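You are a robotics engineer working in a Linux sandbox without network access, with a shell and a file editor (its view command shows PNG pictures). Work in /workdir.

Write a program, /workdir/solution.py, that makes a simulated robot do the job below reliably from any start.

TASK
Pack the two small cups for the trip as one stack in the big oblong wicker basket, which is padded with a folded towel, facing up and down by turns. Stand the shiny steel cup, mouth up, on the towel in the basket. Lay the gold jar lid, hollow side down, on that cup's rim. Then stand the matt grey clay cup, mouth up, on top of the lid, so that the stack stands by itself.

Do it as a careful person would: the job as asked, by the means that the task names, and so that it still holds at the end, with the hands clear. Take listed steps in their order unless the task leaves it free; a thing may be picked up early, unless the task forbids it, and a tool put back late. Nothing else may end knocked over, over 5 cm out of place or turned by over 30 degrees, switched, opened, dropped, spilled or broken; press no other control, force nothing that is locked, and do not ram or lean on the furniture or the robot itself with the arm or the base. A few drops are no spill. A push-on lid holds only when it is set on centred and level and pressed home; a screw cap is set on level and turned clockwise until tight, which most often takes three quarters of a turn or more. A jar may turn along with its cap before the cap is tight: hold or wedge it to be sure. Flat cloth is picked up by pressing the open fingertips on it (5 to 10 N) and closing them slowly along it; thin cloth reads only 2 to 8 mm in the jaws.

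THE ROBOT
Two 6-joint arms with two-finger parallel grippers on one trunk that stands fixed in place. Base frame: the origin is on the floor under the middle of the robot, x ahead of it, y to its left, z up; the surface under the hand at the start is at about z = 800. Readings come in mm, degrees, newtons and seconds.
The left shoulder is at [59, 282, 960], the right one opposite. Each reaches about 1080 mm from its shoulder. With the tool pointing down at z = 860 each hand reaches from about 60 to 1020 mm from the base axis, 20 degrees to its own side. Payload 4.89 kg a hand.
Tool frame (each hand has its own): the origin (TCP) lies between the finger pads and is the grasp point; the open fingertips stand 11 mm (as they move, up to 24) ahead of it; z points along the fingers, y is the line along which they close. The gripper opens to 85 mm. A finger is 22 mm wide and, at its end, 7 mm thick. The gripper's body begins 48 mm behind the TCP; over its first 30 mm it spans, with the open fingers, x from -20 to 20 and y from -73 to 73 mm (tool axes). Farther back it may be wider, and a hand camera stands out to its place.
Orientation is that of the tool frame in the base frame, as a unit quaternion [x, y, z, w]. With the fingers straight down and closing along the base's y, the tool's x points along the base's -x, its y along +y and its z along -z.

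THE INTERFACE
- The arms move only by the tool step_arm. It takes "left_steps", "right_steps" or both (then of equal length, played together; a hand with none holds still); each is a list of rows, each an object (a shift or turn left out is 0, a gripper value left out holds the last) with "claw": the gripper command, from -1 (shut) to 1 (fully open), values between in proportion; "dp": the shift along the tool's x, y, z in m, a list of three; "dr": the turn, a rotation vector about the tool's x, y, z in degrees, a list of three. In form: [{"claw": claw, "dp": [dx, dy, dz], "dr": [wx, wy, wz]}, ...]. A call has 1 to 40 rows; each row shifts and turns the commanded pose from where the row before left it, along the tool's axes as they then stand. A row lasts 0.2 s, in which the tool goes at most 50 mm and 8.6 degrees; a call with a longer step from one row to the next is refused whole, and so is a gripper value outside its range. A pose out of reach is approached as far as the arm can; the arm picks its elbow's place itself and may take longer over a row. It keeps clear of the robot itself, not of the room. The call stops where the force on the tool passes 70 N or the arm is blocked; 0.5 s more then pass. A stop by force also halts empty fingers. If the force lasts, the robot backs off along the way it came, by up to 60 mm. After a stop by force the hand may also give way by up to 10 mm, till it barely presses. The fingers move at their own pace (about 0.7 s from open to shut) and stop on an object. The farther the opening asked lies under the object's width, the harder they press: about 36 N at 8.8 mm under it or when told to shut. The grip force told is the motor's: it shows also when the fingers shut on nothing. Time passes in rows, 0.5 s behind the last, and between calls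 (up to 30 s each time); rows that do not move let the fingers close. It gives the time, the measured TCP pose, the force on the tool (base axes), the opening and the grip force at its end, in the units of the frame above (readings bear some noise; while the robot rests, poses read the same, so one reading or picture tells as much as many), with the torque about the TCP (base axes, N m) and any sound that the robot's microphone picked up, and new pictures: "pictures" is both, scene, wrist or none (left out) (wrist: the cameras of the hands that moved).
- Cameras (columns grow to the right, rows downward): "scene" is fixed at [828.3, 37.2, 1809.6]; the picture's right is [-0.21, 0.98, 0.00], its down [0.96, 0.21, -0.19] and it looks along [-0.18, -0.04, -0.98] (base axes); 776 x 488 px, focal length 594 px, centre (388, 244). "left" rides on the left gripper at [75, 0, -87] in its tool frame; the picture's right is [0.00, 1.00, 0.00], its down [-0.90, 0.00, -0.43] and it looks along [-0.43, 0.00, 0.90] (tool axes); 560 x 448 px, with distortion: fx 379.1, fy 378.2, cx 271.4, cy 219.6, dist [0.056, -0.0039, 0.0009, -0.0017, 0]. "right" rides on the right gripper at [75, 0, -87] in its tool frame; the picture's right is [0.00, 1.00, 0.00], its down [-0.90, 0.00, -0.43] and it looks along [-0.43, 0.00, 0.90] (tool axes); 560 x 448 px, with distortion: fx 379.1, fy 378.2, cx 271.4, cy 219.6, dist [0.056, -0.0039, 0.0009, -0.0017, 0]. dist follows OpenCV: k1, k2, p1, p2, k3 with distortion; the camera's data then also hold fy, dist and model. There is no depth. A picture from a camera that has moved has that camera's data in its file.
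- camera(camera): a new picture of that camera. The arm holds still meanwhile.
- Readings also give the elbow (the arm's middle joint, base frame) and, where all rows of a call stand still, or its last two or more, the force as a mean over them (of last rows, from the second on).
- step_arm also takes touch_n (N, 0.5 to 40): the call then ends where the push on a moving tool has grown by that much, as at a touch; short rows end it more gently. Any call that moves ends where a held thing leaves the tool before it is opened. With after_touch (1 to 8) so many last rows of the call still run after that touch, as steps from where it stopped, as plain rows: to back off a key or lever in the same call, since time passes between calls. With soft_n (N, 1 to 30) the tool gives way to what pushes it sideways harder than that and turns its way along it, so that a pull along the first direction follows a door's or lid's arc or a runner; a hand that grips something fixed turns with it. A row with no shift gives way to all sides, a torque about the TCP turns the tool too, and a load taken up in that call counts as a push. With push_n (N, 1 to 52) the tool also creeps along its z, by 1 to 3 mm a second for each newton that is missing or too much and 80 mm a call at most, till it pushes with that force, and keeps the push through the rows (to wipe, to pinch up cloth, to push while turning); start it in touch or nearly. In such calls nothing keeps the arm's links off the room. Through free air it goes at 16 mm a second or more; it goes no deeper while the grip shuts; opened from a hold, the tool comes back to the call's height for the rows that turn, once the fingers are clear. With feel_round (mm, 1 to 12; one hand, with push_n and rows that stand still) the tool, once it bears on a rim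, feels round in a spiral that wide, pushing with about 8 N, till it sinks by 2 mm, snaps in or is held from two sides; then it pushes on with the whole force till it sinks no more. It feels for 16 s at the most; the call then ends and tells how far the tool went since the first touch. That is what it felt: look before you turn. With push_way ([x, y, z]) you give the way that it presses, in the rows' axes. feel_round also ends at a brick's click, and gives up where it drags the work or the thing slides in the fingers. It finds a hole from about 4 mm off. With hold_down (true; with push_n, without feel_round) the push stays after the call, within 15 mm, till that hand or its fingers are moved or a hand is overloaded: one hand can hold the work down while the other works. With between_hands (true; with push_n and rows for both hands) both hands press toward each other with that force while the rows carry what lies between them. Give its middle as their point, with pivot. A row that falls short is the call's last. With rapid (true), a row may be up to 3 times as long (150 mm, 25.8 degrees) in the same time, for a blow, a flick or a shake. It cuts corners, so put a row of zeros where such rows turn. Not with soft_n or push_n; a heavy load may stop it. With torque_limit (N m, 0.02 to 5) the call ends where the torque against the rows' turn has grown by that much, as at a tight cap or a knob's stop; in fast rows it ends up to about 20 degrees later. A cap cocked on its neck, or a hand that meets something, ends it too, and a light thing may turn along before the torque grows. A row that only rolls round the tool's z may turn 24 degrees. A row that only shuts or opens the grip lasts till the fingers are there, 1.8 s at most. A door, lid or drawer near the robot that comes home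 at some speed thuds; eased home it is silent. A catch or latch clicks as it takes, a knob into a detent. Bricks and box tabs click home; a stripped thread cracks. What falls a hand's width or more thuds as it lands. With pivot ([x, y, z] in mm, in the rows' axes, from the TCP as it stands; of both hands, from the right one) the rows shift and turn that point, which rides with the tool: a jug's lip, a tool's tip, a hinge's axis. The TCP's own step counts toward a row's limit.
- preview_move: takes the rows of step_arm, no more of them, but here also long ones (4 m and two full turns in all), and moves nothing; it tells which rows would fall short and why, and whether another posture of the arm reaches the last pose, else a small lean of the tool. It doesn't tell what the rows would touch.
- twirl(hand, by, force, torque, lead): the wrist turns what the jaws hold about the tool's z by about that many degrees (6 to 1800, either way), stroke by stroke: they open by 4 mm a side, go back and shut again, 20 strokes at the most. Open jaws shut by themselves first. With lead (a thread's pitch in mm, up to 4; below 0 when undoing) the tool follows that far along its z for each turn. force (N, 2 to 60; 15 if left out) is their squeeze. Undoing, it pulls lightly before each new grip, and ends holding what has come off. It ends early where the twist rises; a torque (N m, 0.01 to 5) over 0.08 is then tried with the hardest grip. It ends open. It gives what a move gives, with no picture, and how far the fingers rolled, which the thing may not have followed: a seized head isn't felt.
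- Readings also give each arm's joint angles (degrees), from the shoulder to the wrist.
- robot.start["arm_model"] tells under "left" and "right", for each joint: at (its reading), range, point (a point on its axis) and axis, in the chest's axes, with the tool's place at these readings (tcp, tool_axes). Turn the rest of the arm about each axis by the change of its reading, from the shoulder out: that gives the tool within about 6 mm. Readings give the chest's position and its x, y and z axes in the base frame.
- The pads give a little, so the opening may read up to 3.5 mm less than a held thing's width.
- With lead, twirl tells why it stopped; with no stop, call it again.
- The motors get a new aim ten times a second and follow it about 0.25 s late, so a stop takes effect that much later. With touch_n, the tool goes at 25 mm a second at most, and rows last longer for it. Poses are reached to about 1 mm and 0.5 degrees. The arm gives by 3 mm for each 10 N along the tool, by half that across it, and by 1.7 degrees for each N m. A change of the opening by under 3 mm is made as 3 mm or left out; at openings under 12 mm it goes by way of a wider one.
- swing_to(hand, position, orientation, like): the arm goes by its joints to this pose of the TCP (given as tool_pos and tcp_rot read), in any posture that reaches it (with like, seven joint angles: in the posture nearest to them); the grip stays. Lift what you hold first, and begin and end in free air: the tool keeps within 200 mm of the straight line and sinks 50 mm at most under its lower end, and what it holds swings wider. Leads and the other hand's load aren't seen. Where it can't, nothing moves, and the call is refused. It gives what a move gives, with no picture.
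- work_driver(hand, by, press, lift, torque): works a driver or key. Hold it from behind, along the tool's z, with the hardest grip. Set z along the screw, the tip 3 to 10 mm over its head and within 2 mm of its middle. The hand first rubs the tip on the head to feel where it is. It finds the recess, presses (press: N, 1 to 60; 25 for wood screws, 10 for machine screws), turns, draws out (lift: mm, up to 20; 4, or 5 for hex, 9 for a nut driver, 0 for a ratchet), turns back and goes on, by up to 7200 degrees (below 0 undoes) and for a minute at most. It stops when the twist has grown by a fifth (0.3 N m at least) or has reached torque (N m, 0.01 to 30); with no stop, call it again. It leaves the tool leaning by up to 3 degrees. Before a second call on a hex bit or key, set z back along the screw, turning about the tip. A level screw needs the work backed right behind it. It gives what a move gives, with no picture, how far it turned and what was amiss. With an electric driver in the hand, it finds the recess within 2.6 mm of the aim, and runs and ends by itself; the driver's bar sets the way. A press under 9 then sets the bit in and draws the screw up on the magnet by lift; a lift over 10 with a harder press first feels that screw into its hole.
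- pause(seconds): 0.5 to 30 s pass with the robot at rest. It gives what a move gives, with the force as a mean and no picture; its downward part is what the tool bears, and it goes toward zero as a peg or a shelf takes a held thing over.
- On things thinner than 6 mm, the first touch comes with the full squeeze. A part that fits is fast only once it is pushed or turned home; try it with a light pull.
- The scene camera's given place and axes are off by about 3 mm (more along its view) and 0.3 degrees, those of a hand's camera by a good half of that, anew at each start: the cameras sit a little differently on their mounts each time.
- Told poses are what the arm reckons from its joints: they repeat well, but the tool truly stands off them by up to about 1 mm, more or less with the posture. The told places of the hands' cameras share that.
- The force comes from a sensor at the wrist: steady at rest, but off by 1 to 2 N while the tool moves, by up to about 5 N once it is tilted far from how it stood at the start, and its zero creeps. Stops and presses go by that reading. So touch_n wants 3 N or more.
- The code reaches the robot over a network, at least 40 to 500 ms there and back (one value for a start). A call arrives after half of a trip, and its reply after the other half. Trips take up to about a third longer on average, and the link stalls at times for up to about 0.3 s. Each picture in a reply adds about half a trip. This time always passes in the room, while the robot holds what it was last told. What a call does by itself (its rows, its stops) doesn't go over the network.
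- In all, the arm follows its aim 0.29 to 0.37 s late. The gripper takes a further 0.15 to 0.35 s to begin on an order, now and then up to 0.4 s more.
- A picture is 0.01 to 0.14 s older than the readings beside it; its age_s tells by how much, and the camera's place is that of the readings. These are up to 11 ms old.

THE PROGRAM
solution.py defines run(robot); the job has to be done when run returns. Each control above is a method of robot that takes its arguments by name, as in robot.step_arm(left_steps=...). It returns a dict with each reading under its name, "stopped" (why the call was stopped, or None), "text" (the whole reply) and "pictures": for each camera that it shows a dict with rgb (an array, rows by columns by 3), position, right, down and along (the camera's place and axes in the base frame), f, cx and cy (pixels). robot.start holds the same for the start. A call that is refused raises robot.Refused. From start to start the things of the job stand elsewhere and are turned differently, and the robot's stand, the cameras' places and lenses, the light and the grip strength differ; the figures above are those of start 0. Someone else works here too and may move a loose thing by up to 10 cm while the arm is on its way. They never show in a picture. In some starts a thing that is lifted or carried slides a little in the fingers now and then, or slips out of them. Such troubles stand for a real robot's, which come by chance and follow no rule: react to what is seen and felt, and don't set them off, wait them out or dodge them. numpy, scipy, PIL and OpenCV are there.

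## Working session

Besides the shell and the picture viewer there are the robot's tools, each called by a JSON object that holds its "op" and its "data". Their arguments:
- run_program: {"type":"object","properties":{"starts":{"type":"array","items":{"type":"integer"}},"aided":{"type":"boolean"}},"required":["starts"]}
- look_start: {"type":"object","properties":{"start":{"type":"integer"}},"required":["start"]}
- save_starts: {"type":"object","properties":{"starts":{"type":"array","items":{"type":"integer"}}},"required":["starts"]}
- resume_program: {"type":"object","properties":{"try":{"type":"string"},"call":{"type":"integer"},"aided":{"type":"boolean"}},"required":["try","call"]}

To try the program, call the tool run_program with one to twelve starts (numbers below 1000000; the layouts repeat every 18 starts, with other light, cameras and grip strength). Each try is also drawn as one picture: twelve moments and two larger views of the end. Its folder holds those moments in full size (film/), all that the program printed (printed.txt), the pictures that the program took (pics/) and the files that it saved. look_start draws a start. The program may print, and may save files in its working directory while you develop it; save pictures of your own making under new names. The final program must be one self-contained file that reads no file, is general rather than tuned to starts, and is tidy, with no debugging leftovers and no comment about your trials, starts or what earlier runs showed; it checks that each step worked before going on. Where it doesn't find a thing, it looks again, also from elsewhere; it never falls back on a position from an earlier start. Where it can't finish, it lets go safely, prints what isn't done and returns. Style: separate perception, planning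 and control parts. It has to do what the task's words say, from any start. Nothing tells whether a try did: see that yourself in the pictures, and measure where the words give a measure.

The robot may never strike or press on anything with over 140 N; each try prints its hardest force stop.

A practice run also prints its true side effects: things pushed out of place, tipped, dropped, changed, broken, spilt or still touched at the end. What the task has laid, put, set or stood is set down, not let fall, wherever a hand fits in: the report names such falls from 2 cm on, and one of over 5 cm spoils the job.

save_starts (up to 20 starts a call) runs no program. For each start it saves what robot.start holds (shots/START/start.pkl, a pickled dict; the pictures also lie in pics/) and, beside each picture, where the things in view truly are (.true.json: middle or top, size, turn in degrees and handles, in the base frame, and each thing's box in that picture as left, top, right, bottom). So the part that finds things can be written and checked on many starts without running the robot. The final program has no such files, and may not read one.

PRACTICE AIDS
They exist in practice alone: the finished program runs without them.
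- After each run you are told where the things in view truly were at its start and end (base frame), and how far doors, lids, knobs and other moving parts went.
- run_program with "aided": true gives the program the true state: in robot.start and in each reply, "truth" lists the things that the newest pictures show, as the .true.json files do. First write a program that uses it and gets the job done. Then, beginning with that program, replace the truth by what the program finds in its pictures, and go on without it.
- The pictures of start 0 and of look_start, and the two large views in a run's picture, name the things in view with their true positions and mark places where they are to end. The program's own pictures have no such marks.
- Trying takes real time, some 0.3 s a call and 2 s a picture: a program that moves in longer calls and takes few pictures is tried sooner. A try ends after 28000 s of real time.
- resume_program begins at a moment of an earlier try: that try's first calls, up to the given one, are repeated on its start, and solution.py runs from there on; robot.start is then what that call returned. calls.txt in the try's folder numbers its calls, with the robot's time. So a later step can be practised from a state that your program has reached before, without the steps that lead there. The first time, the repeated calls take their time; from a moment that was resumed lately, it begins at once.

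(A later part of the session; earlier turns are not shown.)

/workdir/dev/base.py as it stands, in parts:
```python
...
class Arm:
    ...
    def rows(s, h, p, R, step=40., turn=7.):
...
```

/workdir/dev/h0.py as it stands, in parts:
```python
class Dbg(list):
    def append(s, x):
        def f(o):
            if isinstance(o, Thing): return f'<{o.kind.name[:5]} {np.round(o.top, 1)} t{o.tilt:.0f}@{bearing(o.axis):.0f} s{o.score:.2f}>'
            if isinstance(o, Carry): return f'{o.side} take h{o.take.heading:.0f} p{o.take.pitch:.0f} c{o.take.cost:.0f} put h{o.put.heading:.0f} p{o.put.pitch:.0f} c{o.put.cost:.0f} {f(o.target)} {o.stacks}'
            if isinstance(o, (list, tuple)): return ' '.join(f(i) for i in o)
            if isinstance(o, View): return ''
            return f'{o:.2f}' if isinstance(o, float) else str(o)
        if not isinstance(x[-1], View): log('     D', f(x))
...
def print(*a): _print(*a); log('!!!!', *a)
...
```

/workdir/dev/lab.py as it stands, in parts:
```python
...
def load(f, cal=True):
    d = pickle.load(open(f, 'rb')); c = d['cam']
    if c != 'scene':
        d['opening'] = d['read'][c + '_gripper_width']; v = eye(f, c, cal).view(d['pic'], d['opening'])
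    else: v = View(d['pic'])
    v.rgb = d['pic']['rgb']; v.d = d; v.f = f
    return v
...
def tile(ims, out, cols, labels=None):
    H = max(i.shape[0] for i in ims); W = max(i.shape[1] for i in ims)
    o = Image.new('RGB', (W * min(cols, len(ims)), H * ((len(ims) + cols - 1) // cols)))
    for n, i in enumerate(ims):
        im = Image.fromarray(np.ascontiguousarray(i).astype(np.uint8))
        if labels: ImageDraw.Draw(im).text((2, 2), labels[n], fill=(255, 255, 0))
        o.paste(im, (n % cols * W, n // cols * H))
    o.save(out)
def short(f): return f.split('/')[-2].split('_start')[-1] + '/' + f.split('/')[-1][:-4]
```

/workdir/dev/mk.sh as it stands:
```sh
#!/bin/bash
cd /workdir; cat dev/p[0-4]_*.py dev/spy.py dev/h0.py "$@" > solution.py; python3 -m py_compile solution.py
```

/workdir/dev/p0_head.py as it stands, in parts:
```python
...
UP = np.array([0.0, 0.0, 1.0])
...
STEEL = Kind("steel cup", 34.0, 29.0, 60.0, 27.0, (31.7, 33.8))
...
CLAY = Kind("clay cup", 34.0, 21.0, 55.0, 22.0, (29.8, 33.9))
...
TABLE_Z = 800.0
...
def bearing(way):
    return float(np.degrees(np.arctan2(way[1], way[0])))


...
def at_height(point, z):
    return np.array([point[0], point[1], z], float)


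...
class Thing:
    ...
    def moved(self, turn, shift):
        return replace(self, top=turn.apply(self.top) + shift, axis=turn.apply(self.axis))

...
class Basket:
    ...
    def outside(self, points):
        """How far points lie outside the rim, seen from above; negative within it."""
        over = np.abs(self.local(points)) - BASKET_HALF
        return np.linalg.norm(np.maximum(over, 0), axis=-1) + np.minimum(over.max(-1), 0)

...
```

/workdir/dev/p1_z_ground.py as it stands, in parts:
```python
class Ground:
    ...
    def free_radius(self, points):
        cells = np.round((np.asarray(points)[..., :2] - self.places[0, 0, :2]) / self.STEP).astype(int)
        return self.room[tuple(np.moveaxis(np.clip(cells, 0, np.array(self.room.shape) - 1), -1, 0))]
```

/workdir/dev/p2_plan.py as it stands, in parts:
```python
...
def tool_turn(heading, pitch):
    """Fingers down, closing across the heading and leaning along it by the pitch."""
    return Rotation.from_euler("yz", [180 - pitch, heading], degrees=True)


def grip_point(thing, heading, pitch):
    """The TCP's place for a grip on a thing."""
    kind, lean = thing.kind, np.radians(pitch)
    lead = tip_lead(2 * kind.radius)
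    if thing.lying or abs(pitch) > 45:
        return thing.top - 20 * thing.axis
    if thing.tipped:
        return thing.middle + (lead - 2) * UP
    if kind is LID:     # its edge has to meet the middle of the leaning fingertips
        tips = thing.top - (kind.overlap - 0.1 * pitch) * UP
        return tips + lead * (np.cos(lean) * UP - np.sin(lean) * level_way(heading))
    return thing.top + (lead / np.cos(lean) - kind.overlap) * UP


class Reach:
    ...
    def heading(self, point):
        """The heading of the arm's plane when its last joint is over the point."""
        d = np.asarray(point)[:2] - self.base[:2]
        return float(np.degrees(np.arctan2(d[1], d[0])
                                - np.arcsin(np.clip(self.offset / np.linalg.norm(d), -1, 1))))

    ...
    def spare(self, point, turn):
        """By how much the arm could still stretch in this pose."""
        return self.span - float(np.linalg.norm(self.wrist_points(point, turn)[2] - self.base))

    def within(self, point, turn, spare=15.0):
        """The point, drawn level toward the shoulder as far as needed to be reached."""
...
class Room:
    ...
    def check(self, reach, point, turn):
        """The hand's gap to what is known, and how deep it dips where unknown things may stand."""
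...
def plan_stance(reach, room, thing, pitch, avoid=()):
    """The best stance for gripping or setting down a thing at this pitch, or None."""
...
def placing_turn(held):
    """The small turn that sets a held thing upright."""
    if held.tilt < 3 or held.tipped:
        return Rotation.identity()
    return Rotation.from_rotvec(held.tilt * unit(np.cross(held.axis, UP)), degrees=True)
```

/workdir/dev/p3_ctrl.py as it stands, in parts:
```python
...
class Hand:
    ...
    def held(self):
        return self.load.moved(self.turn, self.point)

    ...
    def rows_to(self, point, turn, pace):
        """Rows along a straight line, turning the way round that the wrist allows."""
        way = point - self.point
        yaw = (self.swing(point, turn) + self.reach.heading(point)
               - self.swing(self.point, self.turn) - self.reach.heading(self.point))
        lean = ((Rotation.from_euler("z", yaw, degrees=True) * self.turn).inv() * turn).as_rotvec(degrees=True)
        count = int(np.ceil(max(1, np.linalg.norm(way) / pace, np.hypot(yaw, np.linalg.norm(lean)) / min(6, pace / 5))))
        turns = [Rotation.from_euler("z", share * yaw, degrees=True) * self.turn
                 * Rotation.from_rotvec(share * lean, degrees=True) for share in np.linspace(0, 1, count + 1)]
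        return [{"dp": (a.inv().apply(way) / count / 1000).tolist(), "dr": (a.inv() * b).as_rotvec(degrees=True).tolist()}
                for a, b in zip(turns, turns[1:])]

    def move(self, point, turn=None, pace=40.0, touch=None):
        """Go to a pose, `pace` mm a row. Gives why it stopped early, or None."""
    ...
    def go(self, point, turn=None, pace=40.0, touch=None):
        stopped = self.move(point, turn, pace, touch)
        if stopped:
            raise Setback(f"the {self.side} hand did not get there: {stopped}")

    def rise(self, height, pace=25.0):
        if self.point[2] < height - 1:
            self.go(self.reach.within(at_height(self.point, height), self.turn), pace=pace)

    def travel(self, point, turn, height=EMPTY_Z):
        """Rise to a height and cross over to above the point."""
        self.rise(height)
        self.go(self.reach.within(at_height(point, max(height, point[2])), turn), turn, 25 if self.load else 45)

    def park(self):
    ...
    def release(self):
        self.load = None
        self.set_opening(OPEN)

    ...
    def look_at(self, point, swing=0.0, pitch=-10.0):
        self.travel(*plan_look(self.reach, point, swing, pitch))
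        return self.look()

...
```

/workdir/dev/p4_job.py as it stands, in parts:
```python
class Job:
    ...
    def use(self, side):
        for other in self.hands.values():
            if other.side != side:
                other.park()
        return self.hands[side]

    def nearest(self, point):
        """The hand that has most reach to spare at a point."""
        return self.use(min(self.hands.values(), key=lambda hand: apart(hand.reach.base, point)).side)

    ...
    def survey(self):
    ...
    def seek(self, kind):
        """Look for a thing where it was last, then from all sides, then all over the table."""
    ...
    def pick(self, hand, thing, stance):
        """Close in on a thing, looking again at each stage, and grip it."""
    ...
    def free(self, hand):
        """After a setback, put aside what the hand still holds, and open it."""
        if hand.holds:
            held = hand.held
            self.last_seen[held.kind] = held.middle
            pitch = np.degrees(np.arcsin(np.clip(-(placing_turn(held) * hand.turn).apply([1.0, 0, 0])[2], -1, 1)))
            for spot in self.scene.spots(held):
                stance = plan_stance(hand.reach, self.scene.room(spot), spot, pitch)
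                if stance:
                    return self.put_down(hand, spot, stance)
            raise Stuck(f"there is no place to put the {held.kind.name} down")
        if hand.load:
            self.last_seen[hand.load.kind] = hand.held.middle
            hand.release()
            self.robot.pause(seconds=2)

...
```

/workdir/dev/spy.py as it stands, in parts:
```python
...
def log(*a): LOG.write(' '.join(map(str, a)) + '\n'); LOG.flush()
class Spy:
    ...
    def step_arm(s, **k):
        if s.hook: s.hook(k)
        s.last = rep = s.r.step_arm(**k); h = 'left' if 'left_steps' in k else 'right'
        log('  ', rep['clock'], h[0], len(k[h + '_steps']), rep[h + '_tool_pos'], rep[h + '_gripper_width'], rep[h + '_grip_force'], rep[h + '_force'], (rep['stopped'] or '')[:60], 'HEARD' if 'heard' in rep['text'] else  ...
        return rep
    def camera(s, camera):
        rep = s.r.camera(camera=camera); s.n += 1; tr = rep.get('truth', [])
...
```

```bash
cd /workdir && python3 - <<'E'
import pickle
s=pickle.load(open('shots/0/start.pkl','rb'))
print(s['arm_model']['left']['range'])
E
cat > dev/s_lay.py <<'E'
def lay(spy, job, kind, rng, thing=None):
    """practice scenario: take a cup and let it topple somewhere"""
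    for _ in range(4):
        try:
            thing = thing or job.scene.loose.pop(kind, None) or job.seek(kind)
            job.last_seen[kind] = thing.middle
            opts = [(st.cost, h.side, st) for h in job.hands.values() for p in (0, 10, 20, 30) for st in [plan_stance(h.reach, job.scene.room(thing), thing, p)] if st]
            _, side, st = min(opts, key=lambda o: o[0]); hand = job.use(side)
            job.pick(hand, thing, st)
            hand.go(hand.point + 12 * UP, pace=6); hand.rise(1000)
            break
        except Setback as s:
            print('lay setback', s); thing = None
            if hand.load: hand.release(); spy.pause(seconds=2)
    g = job.scene.ground; pl = g.places[::5, ::5].reshape(-1, 3); fr = g.free_radius(pl)
    for o in job.scene.loose.values(): fr = np.minimum(fr, np.linalg.norm((pl - o.middle)[:, :2], axis=1) - 50)
    for o in LAID: fr = np.minimum(fr, np.linalg.norm((pl - o)[:, :2], axis=1) - 60)
    near = np.linalg.norm((pl - job.scene.basket.towel - [0, -320, 0])[:, :2], axis=1) < 330
    pl = pl[(fr > 35) & near & (job.scene.basket.outside(pl) > 60)]
    room = job.scene.room(thing)
    for _ in range(3000):
        p = pl[rng.integers(len(pl))]; head = hand.reach.heading(p) + rng.uniform(-150, 150); pitch = st.pitch + rng.choice([-55, -55, 48])
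        turn = tool_turn(head, pitch); th = hand.load.moved(turn, np.zeros(3))
        pt = at_height(p - th.middle, TABLE_Z + 6 - th.lowest)
        if hand.reach.spare(pt, turn) > 15 and hand.reach.spare(at_height(pt, 1000), turn) > 10:
            gap, dip = room.check(hand.reach, pt, turn)
            if gap > 8 and dip < 0.6: break
    hand.travel(pt, turn, 1000); hand.go(pt, pace=12, touch=6)
    log('LAY', kind.name, np.round(p), 'mouth', round(bearing(hand.held.axis)), 'tilt', round(hand.held.tilt))
    hand.release(); spy.pause(seconds=1); hand.move(hand.point - 70 * hand.turn.apply(UP), pace=15); spy.pause(seconds=2)
    job.last_seen[kind] = p + rng.normal(size=3) * [35, 35, 0]
    return p
LAID = []
E
cat > dev/s_laydata.py <<'E'
def prepare(spy, job):
    rng = np.random.default_rng(int(spy.start['pictures']['scene']['rgb'].sum()))
    job.survey()
    for kind in (STEEL, CLAY):
        LAID.append(lay(spy, job, kind, rng))
        point = at_height(job.last_seen[kind], TABLE_Z + 40); hand = job.nearest(point); spy.tag = 'ly' + kind.name[:4]
        for a in ((0, -10),) + job.SIDE_LOOKS: hand.look_at(point, *a)
        spy.tag = None
    job.ROUNDS = 0
E
dev/mk.sh dev/s_lay.py dev/s_laydata.py
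```

```text
[[-170.0, 170.0], [-95.0, 112.0], [0.0, 0.0], [2.0, 164.0], [-66.0, 273.0], [-170.0, 170.0], [-175.0, 175.0]]
```

{"op": "run_program", "data": {"starts": [1], "aided": true}}

```text
start 1: the program ran to its end; ended at 175 s after 83 calls; force stops 0; side effects: raw cup tipped; picture: runs/014_start1/film.png
truly, at the start (base frame, mm): dosing cup middle [850.0, -100.0, 830.0], turned 0.0 degrees; folded tea towel middle [800.0, 180.0, 816.0], turned 0.0 degrees; lid middle [750.0, -80.0, 807.0], turned 0.0 degrees; unfired clay cup middle [850.0, -200.0, 828.0], turned 0.0 degrees; stapler arm middle [470.0, -369.0, 841.0], turned to -0.0 degrees (shut 0.0, open 9.0); tape dispenser middle [570.0, -370.0, 836.0], turned 95.0 degrees; banding wheel head middle [557.0, 220.0, 885.0], turned to -0.0 degrees (shut 0.0, open 360.0); stapler middle [470.0, -370.0, 816.0], turned 90.0 degrees; card reader middle [620.0, -233.0, 827.0], turned 90.0 degrees; card reader five key middle [661.0, -233.0, 831.0], slid to -0.0 (shut 0.0, open 2.0); card reader cancel key middle [693.0, -249.0, 825.0], slid to -0.0 (shut 0.0, open 2.0); card reader enter key middle [693.0, -216.0, 825.0], slid to -0.0 (shut 0.0, open 2.0); calculator 7 key middle [780.0, -366.0, 824.0], slid to -0.0 (shut 0.0, open 3.0); calculator 8 key middle [780.0, -335.0, 824.0], slid to -0.0 (shut 0.0, open 3.0); banding wheel middle [550.0, 220.0, 830.0], turned 90.0 degrees; calculator 9 key middle [780.0, -304.0, 824.0], slid to -0.0 (shut 0.0, open 3.0)
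truly, at the end (base frame, mm): dosing cup middle [484.0, -69.0, 830.0], turned -103.0 degrees; folded tea towel middle [800.0, 180.0, 816.0], turned 0.0 degrees; lid middle [750.0, -80.0, 807.0], turned 0.0 degrees; unfired clay cup middle [620.0, -122.0, 831.0], turned 75.0 degrees; spare jar lid middle [470.0, 520.0, 872.0], turned -90.0 degrees; plain terracotta pot middle [500.0, 380.0, 846.0], turned 0.0 degrees; stapler arm middle [470.0, -369.0, 841.0], turned to -0.0 degrees (shut 0.0, open 9.0); banding wheel head middle [557.0, 220.0, 885.0], turned to -0.0 degrees (shut 0.0, open 360.0); spare jar middle [470.0, 520.0, 837.0], turned -90.0 degrees; stapler middle [470.0, -370.0, 816.0], turned 90.0 degrees; tape dispenser middle [570.0, -370.0, 836.0], turned 95.0 degrees; cone of red wool middle [690.0, 420.0, 865.0], turned 0.0 degrees; banding wheel middle [550.0, 220.0, 830.0], turned 90.0 degrees; seed bead jar middle [490.0, 620.0, 837.0], turned -90.0 degrees; yarn core middle [670.0, 540.0, 842.0], turned 0.0 degrees; card reader middle [620.0, -233.0, 827.0], turned 90.0 degrees
truly, parts that move: stapler arm turns from 0 (shut) to 9 (open) degrees: -0 at the start, -0 to -0 on the way, -0 at the end; banding wheel head turns from 0 (shut) to 360 (open) degrees: -0 at the start, -0 to -0 on the way, -0 at the end; card reader five key slides from 0 (shut) to 2 (open) mm: -0 at the start, -0 to -0 on the way, -0 at the end; card reader cancel key slides from 0 (shut) to 2 (open) mm: -0 at the start, -0 to -0 on the way, -0 at the end; card reader enter key slides from 0 (shut) to 2 (open) mm: -0 at the start, -0 to -0 on the way, -0 at the end; calculator 7 key slides from 0 (shut) to 3 (open) mm: -0 at the start, -0 to -0 on the way, -0 at the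 end; calculator 8 key slides from 0 (shut) to 3 (open) mm: -0 at the start, -0 to -0 on the way, -0 at the end; calculator 9 key slides from 0 (shut) to 3 (open) mm: -0 at the start, -0 to -0 on the way, -0 at the end
None; not in place: steel cup, gold lid, clay cup
```

```bash
cd /workdir && grep -E "LAY|!!!!|LOOK.*ly" runs/014_start1/log.txt | cut -c1-170; python3 - <<'E'
exec(open('dev/lab.py').read())
fs=sorted(glob.glob('/workdir/runs/014_start1/*_ly*.pkl'))
tile([cv2.resize(load(f).rgb,None,fx=0.6,fy=0.6,interpolation=cv2.INTER_AREA) for f in fs],'/tmp/a.png',5,[short(f) for f in fs])
E
```

```text
LAY steel cup [510. -90. 800.] mouth -41 tilt 55
   LOOK 12 lystee [('dosing', [484.0, -69.0, 830.0], 0), ('lid', [750.0, -80.0, 807.0], 0), ('unfire', [850.0, -200.0, 828.0], 0)]
   LOOK 13 lystee [('dosing', [484.0, -69.0, 830.0], 0), ('lid', [750.0, -80.0, 807.0], 0), ('unfire', [850.0, -200.0, 828.0], 0)]
   LOOK 14 lystee [('dosing', [484.0, -69.0, 830.0], 0), ('lid', [750.0, -80.0, 807.0], 0), ('unfire', [850.0, -200.0, 828.0], 0)]
   LOOK 15 lystee [('dosing', [484.0, -69.0, 830.0], 0), ('lid', [750.0, -80.0, 807.0], 0), ('unfire', [850.0, -200.0, 828.0], 0)]
   LOOK 16 lystee [('dosing', [484.0, -69.0, 830.0], 0), ('lid', [750.0, -80.0, 807.0], 0), ('unfire', [850.0, -200.0, 828.0], 0)]
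LAY clay cup [ 650. -130.  800.] mouth 144 tilt 55
   LOOK 20 lyclay [('dosing', [484.0, -69.0, 830.0], 0), ('lid', [750.0, -80.0, 807.0], 0), ('unfire', [620.0, -122.0, 831.0], 87)]
   LOOK 21 lyclay [('dosing', [484.0, -69.0, 830.0], 0), ('lid', [750.0, -80.0, 807.0], 0), ('unfire', [620.0, -122.0, 831.0], 87)]
   LOOK 22 lyclay [('dosing', [484.0, -69.0, 830.0], 0), ('lid', [750.0, -80.0, 807.0], 0), ('unfire', [620.0, -122.0, 831.0], 87)]
   LOOK 23 lyclay [('dosing', [484.0, -69.0, 830.0], 0), ('lid', [750.0, -80.0, 807.0], 0), ('unfire', [620.0, -122.0, 831.0], 87)]
   LOOK 24 lyclay [('dosing', [484.0, -69.0, 830.0], 0), ('lid', [750.0, -80.0, 807.0], 0), ('unfire', [620.0, -122.0, 831.0], 87)]
!!!! None; not in place: steel cup, gold lid, clay cup
```

View /tmp/a.png

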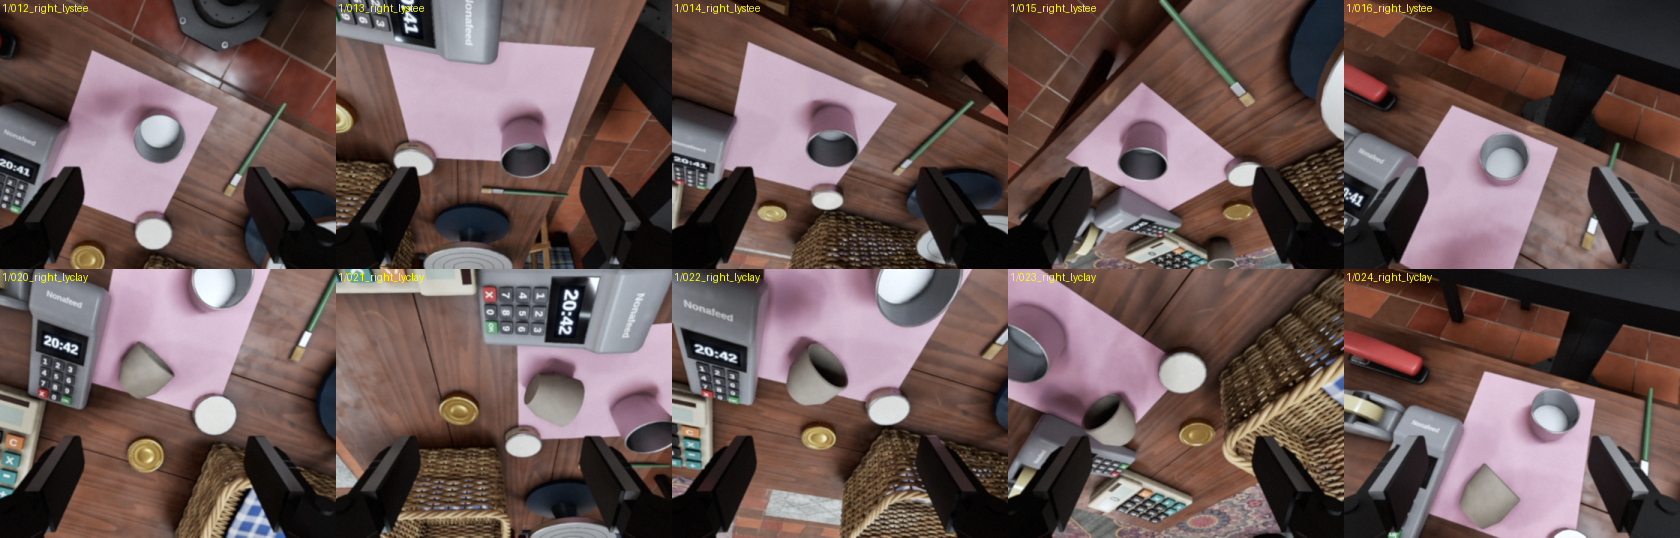

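```bash
cd /workdir && sed -i 's/pitch = st.pitch + rng.choice(\[-55, -55, 48\])/pitch = st.pitch + (rng.choice([-58, -58, 52]) if kind is CLAY else -78)/; s/(fr > 35) \& near/(fr > 35) \& near \& (pl[:, 0] > job.scene.basket.towel[0] - 220)/' dev/s_lay.py && dev/mk.sh dev/s_lay.py dev/s_laydata.py
```

```text
(no output)
```

{"op": "run_program", "data": {"starts": [2,5,9,12,16], "aided": true}}

```text
start 2: the program ran to its end; ended at 64 s after 32 calls; force stops 0; side effects: dose cup is still touched; picture: runs/015_start2/film.png
truly, at the start (base frame, mm): dosing cup middle [950.0, -100.0, 830.0], turned 0.0 degrees; folded tea towel middle [900.0, 180.0, 816.0], turned 0.0 degrees; lid middle [850.0, -80.0, 807.0], turned 0.0 degrees; unfired clay cup middle [950.0, -200.0, 828.0], turned 0.0 degrees; banding wheel head middle [657.0, 220.0, 885.0], turned to -0.0 degrees (shut 0.0, open 360.0); plain terracotta pot middle [600.0, 380.0, 846.0], turned 0.0 degrees; banding wheel middle [650.0, 220.0, 830.0], turned 90.0 degrees; stapler arm middle [570.0, -369.0, 841.0], turned to -0.0 degrees (shut 0.0, open 9.0); stapler middle [570.0, -370.0, 816.0], turned 90.0 degrees; spare jar lid middle [570.0, 520.0, 872.0], turned -90.0 degrees; cone of red wool middle [790.0, 420.0, 865.0], turned 0.0 degrees; slip brush middle [553.0, 80.0, 804.0], turned 0.0 degrees; card reader middle [720.0, -233.0, 827.0], turned 90.0 degrees; tape dispenser middle [670.0, -370.0, 836.0], turned 95.0 degrees; spare jar middle [570.0, 520.0, 837.0], turned -90.0 degrees; sheet of wrapping paper middle [640.0, -100.0, 800.0], its own corners [[763.0, -196.0, 800.0], [756.0, 4.0, 800.0], [517.0, -4.0, 801.0], [524.0, -204.0, 800.0]], 100% lying open
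truly, at the end (base frame, mm): dosing cup middle [879.0, -117.0, 979.0], turned 15.0 degrees; folded tea towel middle [900.0, 180.0, 816.0], turned 0.0 degrees; lid middle [850.0, -80.0, 807.0], turned 0.0 degrees; unfired clay cup middle [950.0, -200.0, 828.0], turned 0.0 degrees; card reader enter key middle [793.0, -216.0, 825.0], slid to -0.0 (shut 0.0, open 2.0); calculator clear key middle [880.0, -273.0, 824.0], slid to -0.0 (shut 0.0, open 3.0); card reader cancel key middle [793.0, -249.0, 825.0], slid to -0.0 (shut 0.0, open 2.0); card reader five key middle [761.0, -233.0, 831.0], slid to -0.0 (shut 0.0, open 2.0); calculator times key middle [911.0, -273.0, 824.0], slid to -0.0 (shut 0.0, open 3.0); calculator minus key middle [942.0, -274.0, 824.0], slid to -0.0 (shut 0.0, open 3.0); white slip tin middle [750.0, 0.0, 809.0], turned 0.0 degrees; calculator plus key middle [973.0, -274.0, 824.0], slid to -0.0 (shut 0.0, open 3.0); calculator 9 key middle [880.0, -304.0, 824.0], slid to -0.0 (shut 0.0, open 3.0); calculator 6 key middle [911.0, -304.0, 824.0], slid to -0.0 (shut 0.0, open 3.0); calculator 3 key middle [942.0, -305.0, 824.0], slid to -0.0 (shut 0.0, open 3.0); calculator equals key middle [973.0, -305.0, 824.0], slid to -0.0 (shut 0.0, open 3.0)
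truly, parts that move: banding wheel head turns from 0 (shut) to 360 (open) degrees: -0 at the start, -0 to -0 on the way, -0 at the end; stapler arm turns from 0 (shut) to 9 (open) degrees: -0 at the start, -0 to -0 on the way, -0 at the end; card reader five key slides from 0 (shut) to 2 (open) mm: -0 at the start, -0 to -0 on the way, -0 at the end; card reader cancel key slides from 0 (shut) to 2 (open) mm: -0 at the start, -0 to -0 on the way, -0 at the end; card reader enter key slides from 0 (shut) to 2 (open) mm: -0 at the start, -0 to -0 on the way, -0 at the end; calculator 8 key slides from 0 (shut) to 3 (open) mm: -0 at the start, -0 to -0 on the way, -0 at the end; calculator 9 key slides from 0 (shut) to 3 (open) mm: -0 at the start, -0 to -0 on the way, -0 at the end; calculator 7 key slides from 0 (shut) to 3 (open) mm: -0 at the start, -0 to -0 on the way, -0 at the end
CRASH Setback('the right hand did not get there: fell short') 855

start 5: the program ran to its end; ended at 62 s after 32 calls; force stops 0; side effects: dose cup is still touched; picture: runs/015_start5/film.png
truly, at the start (base frame, mm): dosing cup middle [900.0, -100.0, 830.0], turned 0.0 degrees; folded tea towel middle [850.0, 180.0, 816.0], turned 0.0 degrees; lid middle [800.0, -80.0, 807.0], turned 0.0 degrees; unfired clay cup middle [900.0, -200.0, 828.0], turned 0.0 degrees; banding wheel head middle [607.0, 220.0, 885.0], turned to -0.0 degrees (shut 0.0, open 360.0); banding wheel middle [600.0, 220.0, 830.0], turned 90.0 degrees; slip brush middle [503.0, 80.0, 804.0], turned 0.0 degrees; plain terracotta pot middle [550.0, 380.0, 846.0], turned 0.0 degrees; stapler arm middle [520.0, -369.0, 841.0], turned to -0.0 degrees (shut 0.0, open 9.0); stapler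 middle [520.0, -370.0, 816.0], turned 90.0 degrees; card reader middle [670.0, -233.0, 827.0], turned 90.0 degrees; tape dispenser middle [620.0, -370.0, 836.0], turned 95.0 degrees; white slip tin middle [700.0, 0.0, 809.0], turned 0.0 degrees; card reader five key middle [711.0, -233.0, 831.0], slid to -0.0 (shut 0.0, open 2.0); sheet of wrapping paper middle [590.0, -100.0, 800.0], its own corners [[713.0, -196.0, 800.0], [706.0, 4.0, 800.0], [467.0, -4.0, 801.0], [474.0, -204.0, 800.0]], 100% lying open; cone of red wool middle [740.0, 420.0, 865.0], turned 0.0 degrees
truly, at the end (base frame, mm): dosing cup middle [855.0, -102.0, 980.0], turned -14.0 degrees; folded tea towel middle [850.0, 180.0, 816.0], turned 0.0 degrees; lid middle [800.0, -80.0, 807.0], turned 0.0 degrees; unfired clay cup middle [900.0, -200.0, 828.0], turned 0.0 degrees; card reader enter key middle [743.0, -216.0, 825.0], slid to -0.0 (shut 0.0, open 2.0); calculator times key middle [861.0, -273.0, 824.0], slid to -0.0 (shut 0.0, open 3.0); calculator clear key middle [830.0, -273.0, 824.0], slid to -0.0 (shut 0.0, open 3.0); calculator minus key middle [892.0, -274.0, 824.0], slid to -0.0 (shut 0.0, open 3.0); calculator plus key middle [923.0, -274.0, 824.0], slid to -0.0 (shut 0.0, open 3.0); card reader five key middle [711.0, -233.0, 831.0], slid to -0.0 (shut 0.0, open 2.0); white slip tin middle [700.0, 0.0, 809.0], turned 0.0 degrees; calculator 6 key middle [861.0, -304.0, 824.0], slid to -0.0 (shut 0.0, open 3.0); calculator 9 key middle [830.0, -304.0, 824.0], slid to -0.0 (shut 0.0, open 3.0); calculator 3 key middle [892.0, -305.0, 824.0], slid to -0.0 (shut 0.0, open 3.0); calculator equals key middle [923.0, -305.0, 824.0], slid to -0.0 (shut 0.0, open 3.0); spare jar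 lid middle [520.0, 520.0, 872.0], turned -90.0 degrees
truly, parts that move: banding wheel head turns from 0 (shut) to 360 (open) degrees: -0 at the start, -0 to -0 on the way, -0 at the end; stapler arm turns from 0 (shut) to 9 (open) degrees: -0 at the start, -0 to -0 on the way, -0 at the end; card reader five key slides from 0 (shut) to 2 (open) mm: -0 at the start, -0 to -0 on the way, -0 at the end; card reader cancel key slides from 0 (shut) to 2 (open) mm: -0 at the start, -0 to -0 on the way, -0 at the end; card reader enter key slides from 0 (shut) to 2 (open) mm: -0 at the start, -0 to -0 on the way, -0 at the end; calculator 8 key slides from 0 (shut) to 3 (open) mm: -0 at the start, -0 to -0 on the way, -0 at the end; calculator 9 key slides from 0 (shut) to 3 (open) mm: -0 at the start, -0 to -0 on the way, -0 at the end; calculator 7 key slides from 0 (shut) to 3 (open) mm: -0 at the start, -0 to -0 on the way, -0 at the end
CRASH Setback('the right hand did not get there: fell short') 855

start 9: the program ran to its end; ended at 51 s after 32 calls; force stops 0; side effects: dose cup is still touched; picture: runs/015_start9/film.png
truly, at the start (base frame, mm): dosing cup middle [950.0, -150.0, 830.0], turned 0.0 degrees; folded tea towel middle [900.0, 130.0, 816.0], turned 0.0 degrees; lid middle [850.0, -130.0, 807.0], turned 0.0 degrees; unfired clay cup middle [950.0, -250.0, 828.0], turned 0.0 degrees; banding wheel head middle [657.0, 170.0, 885.0], turned to -0.0 degrees (shut 0.0, open 360.0); card reader middle [720.0, -283.0, 827.0], turned 90.0 degrees; card reader five key middle [761.0, -283.0, 831.0], slid to -0.0 (shut 0.0, open 2.0); card reader cancel key middle [793.0, -299.0, 825.0], slid to -0.0 (shut 0.0, open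 2.0); card reader enter key middle [793.0, -266.0, 825.0], slid to -0.0 (shut 0.0, open 2.0); tape dispenser middle [670.0, -420.0, 836.0], turned 95.0 degrees; stapler arm middle [570.0, -419.0, 841.0], turned to -0.0 degrees (shut 0.0, open 9.0); stapler middle [570.0, -420.0, 816.0], turned 90.0 degrees; slip brush middle [553.0, 30.0, 804.0], turned 0.0 degrees; banding wheel middle [650.0, 170.0, 830.0], turned 90.0 degrees; calculator clear key middle [880.0, -323.0, 824.0], slid to -0.0 (shut 0.0, open 3.0); calculator 9 key middle [880.0, -354.0, 824.0], slid to -0.0 (shut 0.0, open 3.0)
truly, at the end (base frame, mm): dosing cup middle [893.0, -161.0, 978.0], turned -11.0 degrees; folded tea towel middle [900.0, 130.0, 816.0], turned 0.0 degrees; lid middle [850.0, -130.0, 807.0], turned 0.0 degrees; unfired clay cup middle [950.0, -250.0, 828.0], turned 0.0 degrees; calculator times key middle [911.0, -323.0, 824.0], slid to -0.0 (shut 0.0, open 3.0); calculator clear key middle [880.0, -323.0, 824.0], slid to -0.0 (shut 0.0, open 3.0); calculator minus key middle [942.0, -324.0, 824.0], slid to -0.0 (shut 0.0, open 3.0); calculator plus key middle [973.0, -324.0, 824.0], slid to -0.0 (shut 0.0, open 3.0); calculator 6 key middle [911.0, -354.0, 824.0], slid to -0.0 (shut 0.0, open 3.0); calculator 9 key middle [880.0, -354.0, 824.0], slid to -0.0 (shut 0.0, open 3.0); white slip tin middle [750.0, -50.0, 809.0], turned 0.0 degrees; calculator 3 key middle [942.0, -355.0, 824.0], slid to -0.0 (shut 0.0, open 3.0); desk calculator middle [900.0, -370.0, 816.0], turned 90.0 degrees; calculator 5 key middle [911.0, -385.0, 824.0], slid to -0.0 (shut 0.0, open 3.0); calculator 8 key middle [880.0, -385.0, 824.0], slid to -0.0 (shut 0.0, open 3.0); card reader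 middle [720.0, -283.0, 827.0], turned 90.0 degrees
truly, parts that move: banding wheel head turns from 0 (shut) to 360 (open) degrees: -0 at the start, -0 to -0 on the way, -0 at the end; card reader five key slides from 0 (shut) to 2 (open) mm: -0 at the start, -0 to -0 on the way, -0 at the end; card reader cancel key slides from 0 (shut) to 2 (open) mm: -0 at the start, -0 to -0 on the way, -0 at the end; card reader enter key slides from 0 (shut) to 2 (open) mm: -0 at the start, -0 to -0 on the way, -0 at the end; stapler arm turns from 0 (shut) to 9 (open) degrees: -0 at the start, -0 to -0 on the way, -0 at the end; calculator clear key slides from 0 (shut) to 3 (open) mm: -0 at the start, -0 to -0 on the way, -0 at the end; calculator 9 key slides from 0 (shut) to 3 (open) mm: -0 at the start, -0 to -0 on the way, -0 at the end; calculator 8 key slides from 0 (shut) to 3 (open) mm: -0 at the start, -0 to -0 on the way, -0 at the end
CRASH Setback('the right hand did not get there: fell short') 855

start 12: the program ran to its end; ended at 61 s after 32 calls; force stops 0; side effects: dose cup is still touched; picture: runs/015_start12/film.png
truly, at the start (base frame, mm): dosing cup middle [950.0, -150.0, 830.0], turned 0.0 degrees; folded tea towel middle [900.0, 130.0, 816.0], turned 0.0 degrees; lid middle [850.0, -130.0, 807.0], turned 0.0 degrees; unfired clay cup middle [950.0, -250.0, 828.0], turned 0.0 degrees; banding wheel head middle [657.0, 170.0, 885.0], turned to -0.0 degrees (shut 0.0, open 360.0); plain terracotta pot middle [600.0, 330.0, 846.0], turned 0.0 degrees; banding wheel middle [650.0, 170.0, 830.0], turned 90.0 degrees; cone of red wool middle [790.0, 370.0, 865.0], turned 0.0 degrees; stapler arm middle [570.0, -419.0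, 841.0], turned to -0.0 degrees (shut 0.0, open 9.0); spare jar lid middle [570.0, 470.0, 872.0], turned -90.0 degrees; tape dispenser middle [670.0, -420.0, 836.0], turned 95.0 degrees; stapler middle [570.0, -420.0, 816.0], turned 90.0 degrees; card reader middle [720.0, -283.0, 827.0], turned 90.0 degrees; slip brush middle [553.0, 30.0, 804.0], turned 0.0 degrees; wicker basket middle [900.0, 130.0, 865.0], turned 90.0 degrees; spare jar middle [570.0, 470.0, 837.0], turned -90.0 degrees
truly, at the end (base frame, mm): dosing cup middle [884.0, -156.0, 979.0], turned 16.0 degrees; folded tea towel middle [900.0, 130.0, 816.0], turned 0.0 degrees; lid middle [850.0, -130.0, 807.0], turned 0.0 degrees; unfired clay cup middle [950.0, -250.0, 828.0], turned 0.0 degrees; card reader enter key middle [793.0, -266.0, 825.0], slid to -0.0 (shut 0.0, open 2.0); calculator clear key middle [880.0, -323.0, 824.0], slid to -0.0 (shut 0.0, open 3.0); calculator times key middle [911.0, -323.0, 824.0], slid to -0.0 (shut 0.0, open 3.0); card reader cancel key middle [793.0, -299.0, 825.0], slid to -0.0 (shut 0.0, open 2.0); card reader five key middle [761.0, -283.0, 831.0], slid to -0.0 (shut 0.0, open 2.0); calculator minus key middle [942.0, -324.0, 824.0], slid to -0.0 (shut 0.0, open 3.0); white slip tin middle [750.0, -50.0, 809.0], turned 0.0 degrees; calculator plus key middle [973.0, -324.0, 824.0], slid to -0.0 (shut 0.0, open 3.0); calculator 9 key middle [880.0, -354.0, 824.0], slid to -0.0 (shut 0.0, open 3.0); calculator 6 key middle [911.0, -354.0, 824.0], slid to -0.0 (shut 0.0, open 3.0); calculator 3 key middle [942.0, -355.0, 824.0], slid to -0.0 (shut 0.0, open 3.0); spare jar lid middle [570.0, 470.0, 872.0], turned -90.0 degrees
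truly, parts that move: banding wheel head turns from 0 (shut) to 360 (open) degrees: -0 at the start, -0 to -0 on the way, -0 at the end; stapler arm turns from 0 (shut) to 9 (open) degrees: -0 at the start, -0 to -0 on the way, -0 at the end; card reader five key slides from 0 (shut) to 2 (open) mm: -0 at the start, -0 to -0 on the way, -0 at the end; card reader cancel key slides from 0 (shut) to 2 (open) mm: -0 at the start, -0 to -0 on the way, -0 at the end; card reader enter key slides from 0 (shut) to 2 (open) mm: -0 at the start, -0 to -0 on the way, -0 at the end; calculator 8 key slides from 0 (shut) to 3 (open) mm: -0 at the start, -0 to -0 on the way, -0 at the end; calculator clear key slides from 0 (shut) to 3 (open) mm: -0 at the start, -0 to -0 on the way, -0 at the end; calculator 9 key slides from 0 (shut) to 3 (open) mm: -0 at the start, -0 to -0 on the way, -0 at the end
CRASH Setback('the right hand did not get there: fell short') 855

start 16: the program ran to its end; ended at 55 s after 32 calls; force stops 0; side effects: dose cup is still touched; picture: runs/015_start16/film.png
truly, at the start (base frame, mm): dosing cup middle [900.0, -100.0, 830.0], turned 0.0 degrees; folded tea towel middle [850.0, 180.0, 816.0], turned 0.0 degrees; lid middle [800.0, -80.0, 807.0], turned 0.0 degrees; unfired clay cup middle [900.0, -200.0, 828.0], turned 0.0 degrees; banding wheel head middle [607.0, 220.0, 885.0], turned to -0.0 degrees (shut 0.0, open 360.0); stapler arm middle [520.0, -369.0, 841.0], turned to -0.0 degrees (shut 0.0, open 9.0); card reader middle [670.0, -233.0, 827.0], turned 90.0 degrees; stapler middle [520.0, -370.0, 816.0], turned 90.0 degrees; sheet of wrapping paper middle [590.0, -100.0, 800.0], its own corners [[713.0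, -196.0, 800.0], [706.0, 4.0, 800.0], [467.0, -4.0, 801.0], [474.0, -204.0, 800.0]], 100% lying open; card reader five key middle [711.0, -233.0, 831.0], slid to -0.0 (shut 0.0, open 2.0); tape dispenser middle [620.0, -370.0, 836.0], turned 95.0 degrees; banding wheel middle [600.0, 220.0, 830.0], turned 90.0 degrees; plain terracotta pot middle [550.0, 380.0, 846.0], turned 0.0 degrees; card reader enter key middle [743.0, -216.0, 825.0], slid to -0.0 (shut 0.0, open 2.0); card reader cancel key middle [743.0, -249.0, 825.0], slid to -0.0 (shut 0.0, open 2.0); slip brush middle [503.0, 80.0, 804.0], turned 0.0 degrees
truly, at the end (base frame, mm): dosing cup middle [863.0, -102.0, 980.0], turned -15.0 degrees; folded tea towel middle [850.0, 180.0, 816.0], turned 0.0 degrees; lid middle [800.0, -80.0, 807.0], turned 0.0 degrees; unfired clay cup middle [900.0, -200.0, 828.0], turned 0.0 degrees; card reader enter key middle [743.0, -216.0, 825.0], slid to -0.0 (shut 0.0, open 2.0); calculator times key middle [861.0, -273.0, 824.0], slid to -0.0 (shut 0.0, open 3.0); calculator minus key middle [892.0, -274.0, 824.0], slid to -0.0 (shut 0.0, open 3.0); calculator clear key middle [830.0, -273.0, 824.0], slid to -0.0 (shut 0.0, open 3.0); calculator plus key middle [923.0, -274.0, 824.0], slid to -0.0 (shut 0.0, open 3.0); card reader cancel key middle [743.0, -249.0, 825.0], slid to -0.0 (shut 0.0, open 2.0); card reader five key middle [711.0, -233.0, 831.0], slid to -0.0 (shut 0.0, open 2.0); calculator 6 key middle [861.0, -304.0, 824.0], slid to -0.0 (shut 0.0, open 3.0); calculator 3 key middle [892.0, -305.0, 824.0], slid to -0.0 (shut 0.0, open 3.0); calculator 9 key middle [830.0, -304.0, 824.0], slid to -0.0 (shut 0.0, open 3.0); white slip tin middle [700.0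, 0.0, 809.0], turned 0.0 degrees; calculator equals key middle [923.0, -305.0, 824.0], slid to -0.0 (shut 0.0, open 3.0)
truly, parts that move: banding wheel head turns from 0 (shut) to 360 (open) degrees: -0 at the start, -0 to -0 on the way, -0 at the end; stapler arm turns from 0 (shut) to 9 (open) degrees: -0 at the start, -0 to -0 on the way, -0 at the end; card reader five key slides from 0 (shut) to 2 (open) mm: -0 at the start, -0 to -0 on the way, -0 at the end; card reader enter key slides from 0 (shut) to 2 (open) mm: -0 at the start, -0 to -0 on the way, -0 at the end; card reader cancel key slides from 0 (shut) to 2 (open) mm: -0 at the start, -0 to -0 on the way, -0 at the end; calculator 8 key slides from 0 (shut) to 3 (open) mm: -0 at the start, -0 to -0 on the way, -0 at the end; calculator 9 key slides from 0 (shut) to 3 (open) mm: -0 at the start, -0 to -0 on the way, -0 at the end; calculator 7 key slides from 0 (shut) to 3 (open) mm: -0 at the start, -0 to -0 on the way, -0 at the end
CRASH Setback('the right hand did not get there: fell short') 855
```

```bash
cd /workdir && for s in 2 5 9; do grep -v "D \|LOOK" runs/015_start$s/log.txt | grep -B4 -m1 Traceback | cut -c1-200; done; ls runs/015_start2; tail -3 runs/015_start2/calls.txt | cut -c1-600; python3 - <<'E'
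import pickle,glob,numpy as np
from scipy.spatial.transform import Rotation as R
s=pickle.load(open('/workdir/shots/0/start.pkl','rb'))
for k,v in s['arm_model']['right'].items(): print(k,v)
E
```

```text
   57.3 r 1 [950.0, -101.5, 851.2] 65.5 34.0 [-0.9, -1.5, 0.3]  
   58.7 r 2 [950.2, -101.4, 863.5] 65.5 33.7 [0.0, -1.0, -1.0]  
   60.9 r 6 [944.9, -101.7, 1000.2] 65.5 33.3 [-0.2, -0.8, -1.2]  
   63.2 r 21 [881.8, -111.0, 999.7] 65.5 34.3 [-0.8, 0.2, -0.1]  
Traceback (most recent call last):
Traceback (most recent call last):
Traceback (most recent call last):
001_right_look-over-table.pkl
002_right_look-over-table.pkl
003_right_look-over-table.pkl
004_right_look-over-table.pkl
005_left_look-over-table.pkl
006_left_look-over-table.pkl
007_left_look-over-table.pkl
008_left_look-over-table.pkl
009_right_pick.pkl
010_right_pick.pkl
011_right_pick.pkl
012_scene_end.pkl
calls.txt
eye_left.npy
eye_right.npy
film
film.png
log.txt
pics
printed.txt
solution.py
30 60.9 s step_arm
31 63.2 s step_arm
32 63.5 s camera
at [3.71, -5.8, 0.0, 101.05, 95.25, 89.98, 3.71]
range [[-170.0, 170.0], [-95.0, 112.0], [0.0, 0.0], [2.0, 164.0], [-66.0, 273.0], [-170.0, 170.0], [-175.0, 175.0]]
point [[60.0, -420.0, 0.0], [51.1, -282.3, 0.0], [51.1, -282.3, 0.0], [16.7, -415.8, 422.8], [406.2, -390.5, 387.0], [398.0, -263.8, 387.0], [497.8, -257.3, 287.0]]
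axis [[0.0, 0.0, 1.0], [-0.0647, 0.9979, 0.0], [0.0, 0.0, 0.0], [-0.0647, 0.9979, 0.0], [0.0647, -0.9979, 0.0], [-0.9979, -0.0647, 0.0], [0.0, 0.0003, -1.0]]
slides [False, False, False, False, False, False, False]
tcp [497.8, -257.2, 144.9]
tool_axes [[-1.0, -0.0001, 0.0], [-0.0001, 1.0, 0.0003], [0.0, 0.0003, -1.0]]
```

```bash
cd /workdir && python3 - <<'E'
import re
def sub(f,a,b):
    s=open(f).read(); assert s.count(a)==1,(f,a,s.count(a)); open(f,'w').write(s.replace(a,b))
sub('dev/p2_plan.py','''def grip_point(''','''def pitch_of(turn):
    return float(np.degrees(np.arcsin(np.clip(-turn.apply([1.0, 0.0, 0.0])[2], -1, 1))))


def grip_point(''')
sub('dev/p3_ctrl.py','''        """Rise to a height and cross over to above the point."""
        self.rise(height)
        self.go(self.reach.within(at_height(point, max(height, point[2])), turn), turn, 25 if self.load else 45)
''','''        """Rise to a height and cross over to above the point, with the pitch that reaches farther."""
        self.rise(height)
        goal, change = at_height(point, max(height, point[2])), pitch_of(turn) - pitch_of(self.turn)
        lean = Rotation.from_euler("y", -change, degrees=True)
        between = [(self.point, self.turn * lean)] if change > 30 else [(goal, turn * lean.inv())] if change < -30 else []
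        for place, way_round in between + [(goal, turn)]:
            self.go(self.reach.within(place, way_round), way_round, 25 if self.load else 40)
''')
sub('dev/p3_ctrl.py','''        """Rows along a straight line, turning the way round that the wrist allows."""''','''        """Rows along a line that is straight where the arm reaches, turning the way round that the wrist allows."""''')
sub('dev/p3_ctrl.py','''        turns = [Rotation.from_euler("z", share * yaw, degrees=True) * self.turn
                 * Rotation.from_rotvec(share * lean, degrees=True) for share in np.linspace(0, 1, count + 1)]
        return [{"dp": (a.inv().apply(way) / count / 1000).tolist(), "dr": (a.inv() * b).as_rotvec(degrees=True).tolist()}
                for a, b in zip(turns, turns[1:])]
''','''        rows, here, facing = [], self.point, self.turn
        for share in np.linspace(0, 1, count + 1)[1:]:
            turned = (Rotation.from_euler("z", share * yaw, degrees=True) * self.turn
                      * Rotation.from_rotvec(share * lean, degrees=True))
            there = self.reach.within(self.point + share * way, turned, 2)
            rows.append({"dp": (facing.inv().apply(there - here) / 1000).tolist(),
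                         "dr": (facing.inv() * turned).as_rotvec(degrees=True).tolist()})
            here, facing = there, turned
        return rows
''')
sub('dev/p4_job.py','''            pitch = np.degrees(np.arcsin(np.clip(-(placing_turn(held) * hand.turn).apply([1.0, 0, 0])[2], -1, 1)))
''','''            pitch = pitch_of(placing_turn(held) * hand.turn)
''')
sub('dev/spy.py','''        return rep
    def camera''','''        if 'short' in rep['text'] or 'reach' in rep['text']: log('SHORT', rep[h + '_joint angles'], rep[h + '_tcp_rot'], [l for l in rep['text'].split('\\n') if 'short' in l or 'reach' in l])
        return rep
    def camera''')
E
dev/mk.sh dev/s_lay.py dev/s_laydata.py
```

```text
(no output)
```

{"op": "run_program", "data": {"starts": [2], "aided": true}}

```text
start 2: the program ran to its end; ended at 65 s after 33 calls; force stops 0; side effects: none; picture: runs/016_start2/film.png
truly, at the start (base frame, mm): dosing cup middle [950.0, -100.0, 830.0], turned 0.0 degrees; folded tea towel middle [900.0, 180.0, 816.0], turned 0.0 degrees; lid middle [850.0, -80.0, 807.0], turned 0.0 degrees; unfired clay cup middle [950.0, -200.0, 828.0], turned 0.0 degrees; banding wheel head middle [657.0, 220.0, 885.0], turned to -0.0 degrees (shut 0.0, open 360.0); plain terracotta pot middle [600.0, 380.0, 846.0], turned 0.0 degrees; banding wheel middle [650.0, 220.0, 830.0], turned 90.0 degrees; stapler arm middle [570.0, -369.0, 841.0], turned to -0.0 degrees (shut 0.0, open 9.0); stapler middle [570.0, -370.0, 816.0], turned 90.0 degrees; spare jar lid middle [570.0, 520.0, 872.0], turned -90.0 degrees; cone of red wool middle [790.0, 420.0, 865.0], turned 0.0 degrees; slip brush middle [553.0, 80.0, 804.0], turned 0.0 degrees; card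 reader middle [720.0, -233.0, 827.0], turned 90.0 degrees; tape dispenser middle [670.0, -370.0, 836.0], turned 95.0 degrees; spare jar middle [570.0, 520.0, 837.0], turned -90.0 degrees; sheet of wrapping paper middle [640.0, -100.0, 800.0], its own corners [[763.0, -196.0, 800.0], [756.0, 4.0, 800.0], [517.0, -4.0, 801.0], [524.0, -204.0, 800.0]], 100% lying open
truly, at the end (base frame, mm): dosing cup middle [720.0, -137.0, 830.0], turned 62.0 degrees; folded tea towel middle [900.0, 180.0, 816.0], turned 0.0 degrees; lid middle [850.0, -80.0, 807.0], turned 0.0 degrees; unfired clay cup middle [950.0, -200.0, 828.0], turned 0.0 degrees; card reader five key middle [761.0, -233.0, 831.0], slid to -0.0 (shut 0.0, open 2.0); card reader middle [720.0, -233.0, 827.0], turned 90.0 degrees; sheet of wrapping paper middle [640.0, -100.0, 800.0], its own corners [[763.0, -196.0, 800.0], [756.0, 4.0, 800.0], [517.0, -4.0, 801.0], [524.0, -204.0, 800.0]], 100% lying open; card reader enter key middle [793.0, -216.0, 825.0], slid to -0.0 (shut 0.0, open 2.0); white slip tin middle [750.0, 0.0, 809.0], turned 0.0 degrees; card reader cancel key middle [793.0, -249.0, 825.0], slid to -0.0 (shut 0.0, open 2.0); calculator clear key middle [880.0, -273.0, 824.0], slid to -0.0 (shut 0.0, open 3.0); spare jar lid middle [570.0, 520.0, 872.0], turned -90.0 degrees; calculator 9 key middle [880.0, -304.0, 824.0], slid to -0.0 (shut 0.0, open 3.0); calculator times key middle [911.0, -273.0, 824.0], slid to -0.0 (shut 0.0, open 3.0); tape dispenser middle [670.0, -370.0, 836.0], turned 95.0 degrees; plain terracotta pot middle [600.0, 380.0, 846.0], turned 0.0 degrees
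truly, parts that move: banding wheel head turns from 0 (shut) to 360 (open) degrees: -0 at the start, -0 to -0 on the way, -0 at the end; stapler arm turns from 0 (shut) to 9 (open) degrees: -0 at the start, -0 to -0 on the way, -0 at the end; card reader five key slides from 0 (shut) to 2 (open) mm: -0 at the start, -0 to -0 on the way, -0 at the end; card reader cancel key slides from 0 (shut) to 2 (open) mm: -0 at the start, -0 to -0 on the way, -0 at the end; card reader enter key slides from 0 (shut) to 2 (open) mm: -0 at the start, -0 to -0 on the way, -0 at the end; calculator 8 key slides from 0 (shut) to 3 (open) mm: -0 at the start, -0 to -0 on the way, -0 at the end; calculator 9 key slides from 0 (shut) to 3 (open) mm: -0 at the start, -0 to -0 on the way, -0 at the end; calculator 7 key slides from 0 (shut) to 3 (open) mm: -0 at the start, -0 to -0 on the way, -0 at the end
CRASH Setback('the steel cup slipped from the right hand') 858
```

```bash
cd /workdir && grep -v "D \|LOOK" runs/016_start2/log.txt | grep -B6 -m1 Traceback | cut -c1-300
```

```text
   52.9 r 1 [949.9, -100.7, 851.3] 65.5 34.5 [-0.1, -1.9, 0.4]  
   54.2 r 1 [949.9, -100.7, 851.3] 65.5 34.2 [-0.2, -1.7, 0.8]  
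   55.6 r 2 [950.1, -100.9, 863.4] 65.5 34.4 [0.2, -1.3, -0.9]  
   57.8 r 6 [945.4, -102.0, 999.3] 65.5 33.6 [-0.9, -0.9, -0.8]  
   61.7 r 14 [711.4, -122.3, 999.4] 65.5 33.9 [0.3, 0.7, -1.2]  
   63.9 r 16 [711.3, -122.2, 999.7] 60.5 0.0 [-0.9, 0.2, 0.1] stopped in row 7 (right hand): the held thing left the tool; HEARD
Traceback (most recent call last):
```

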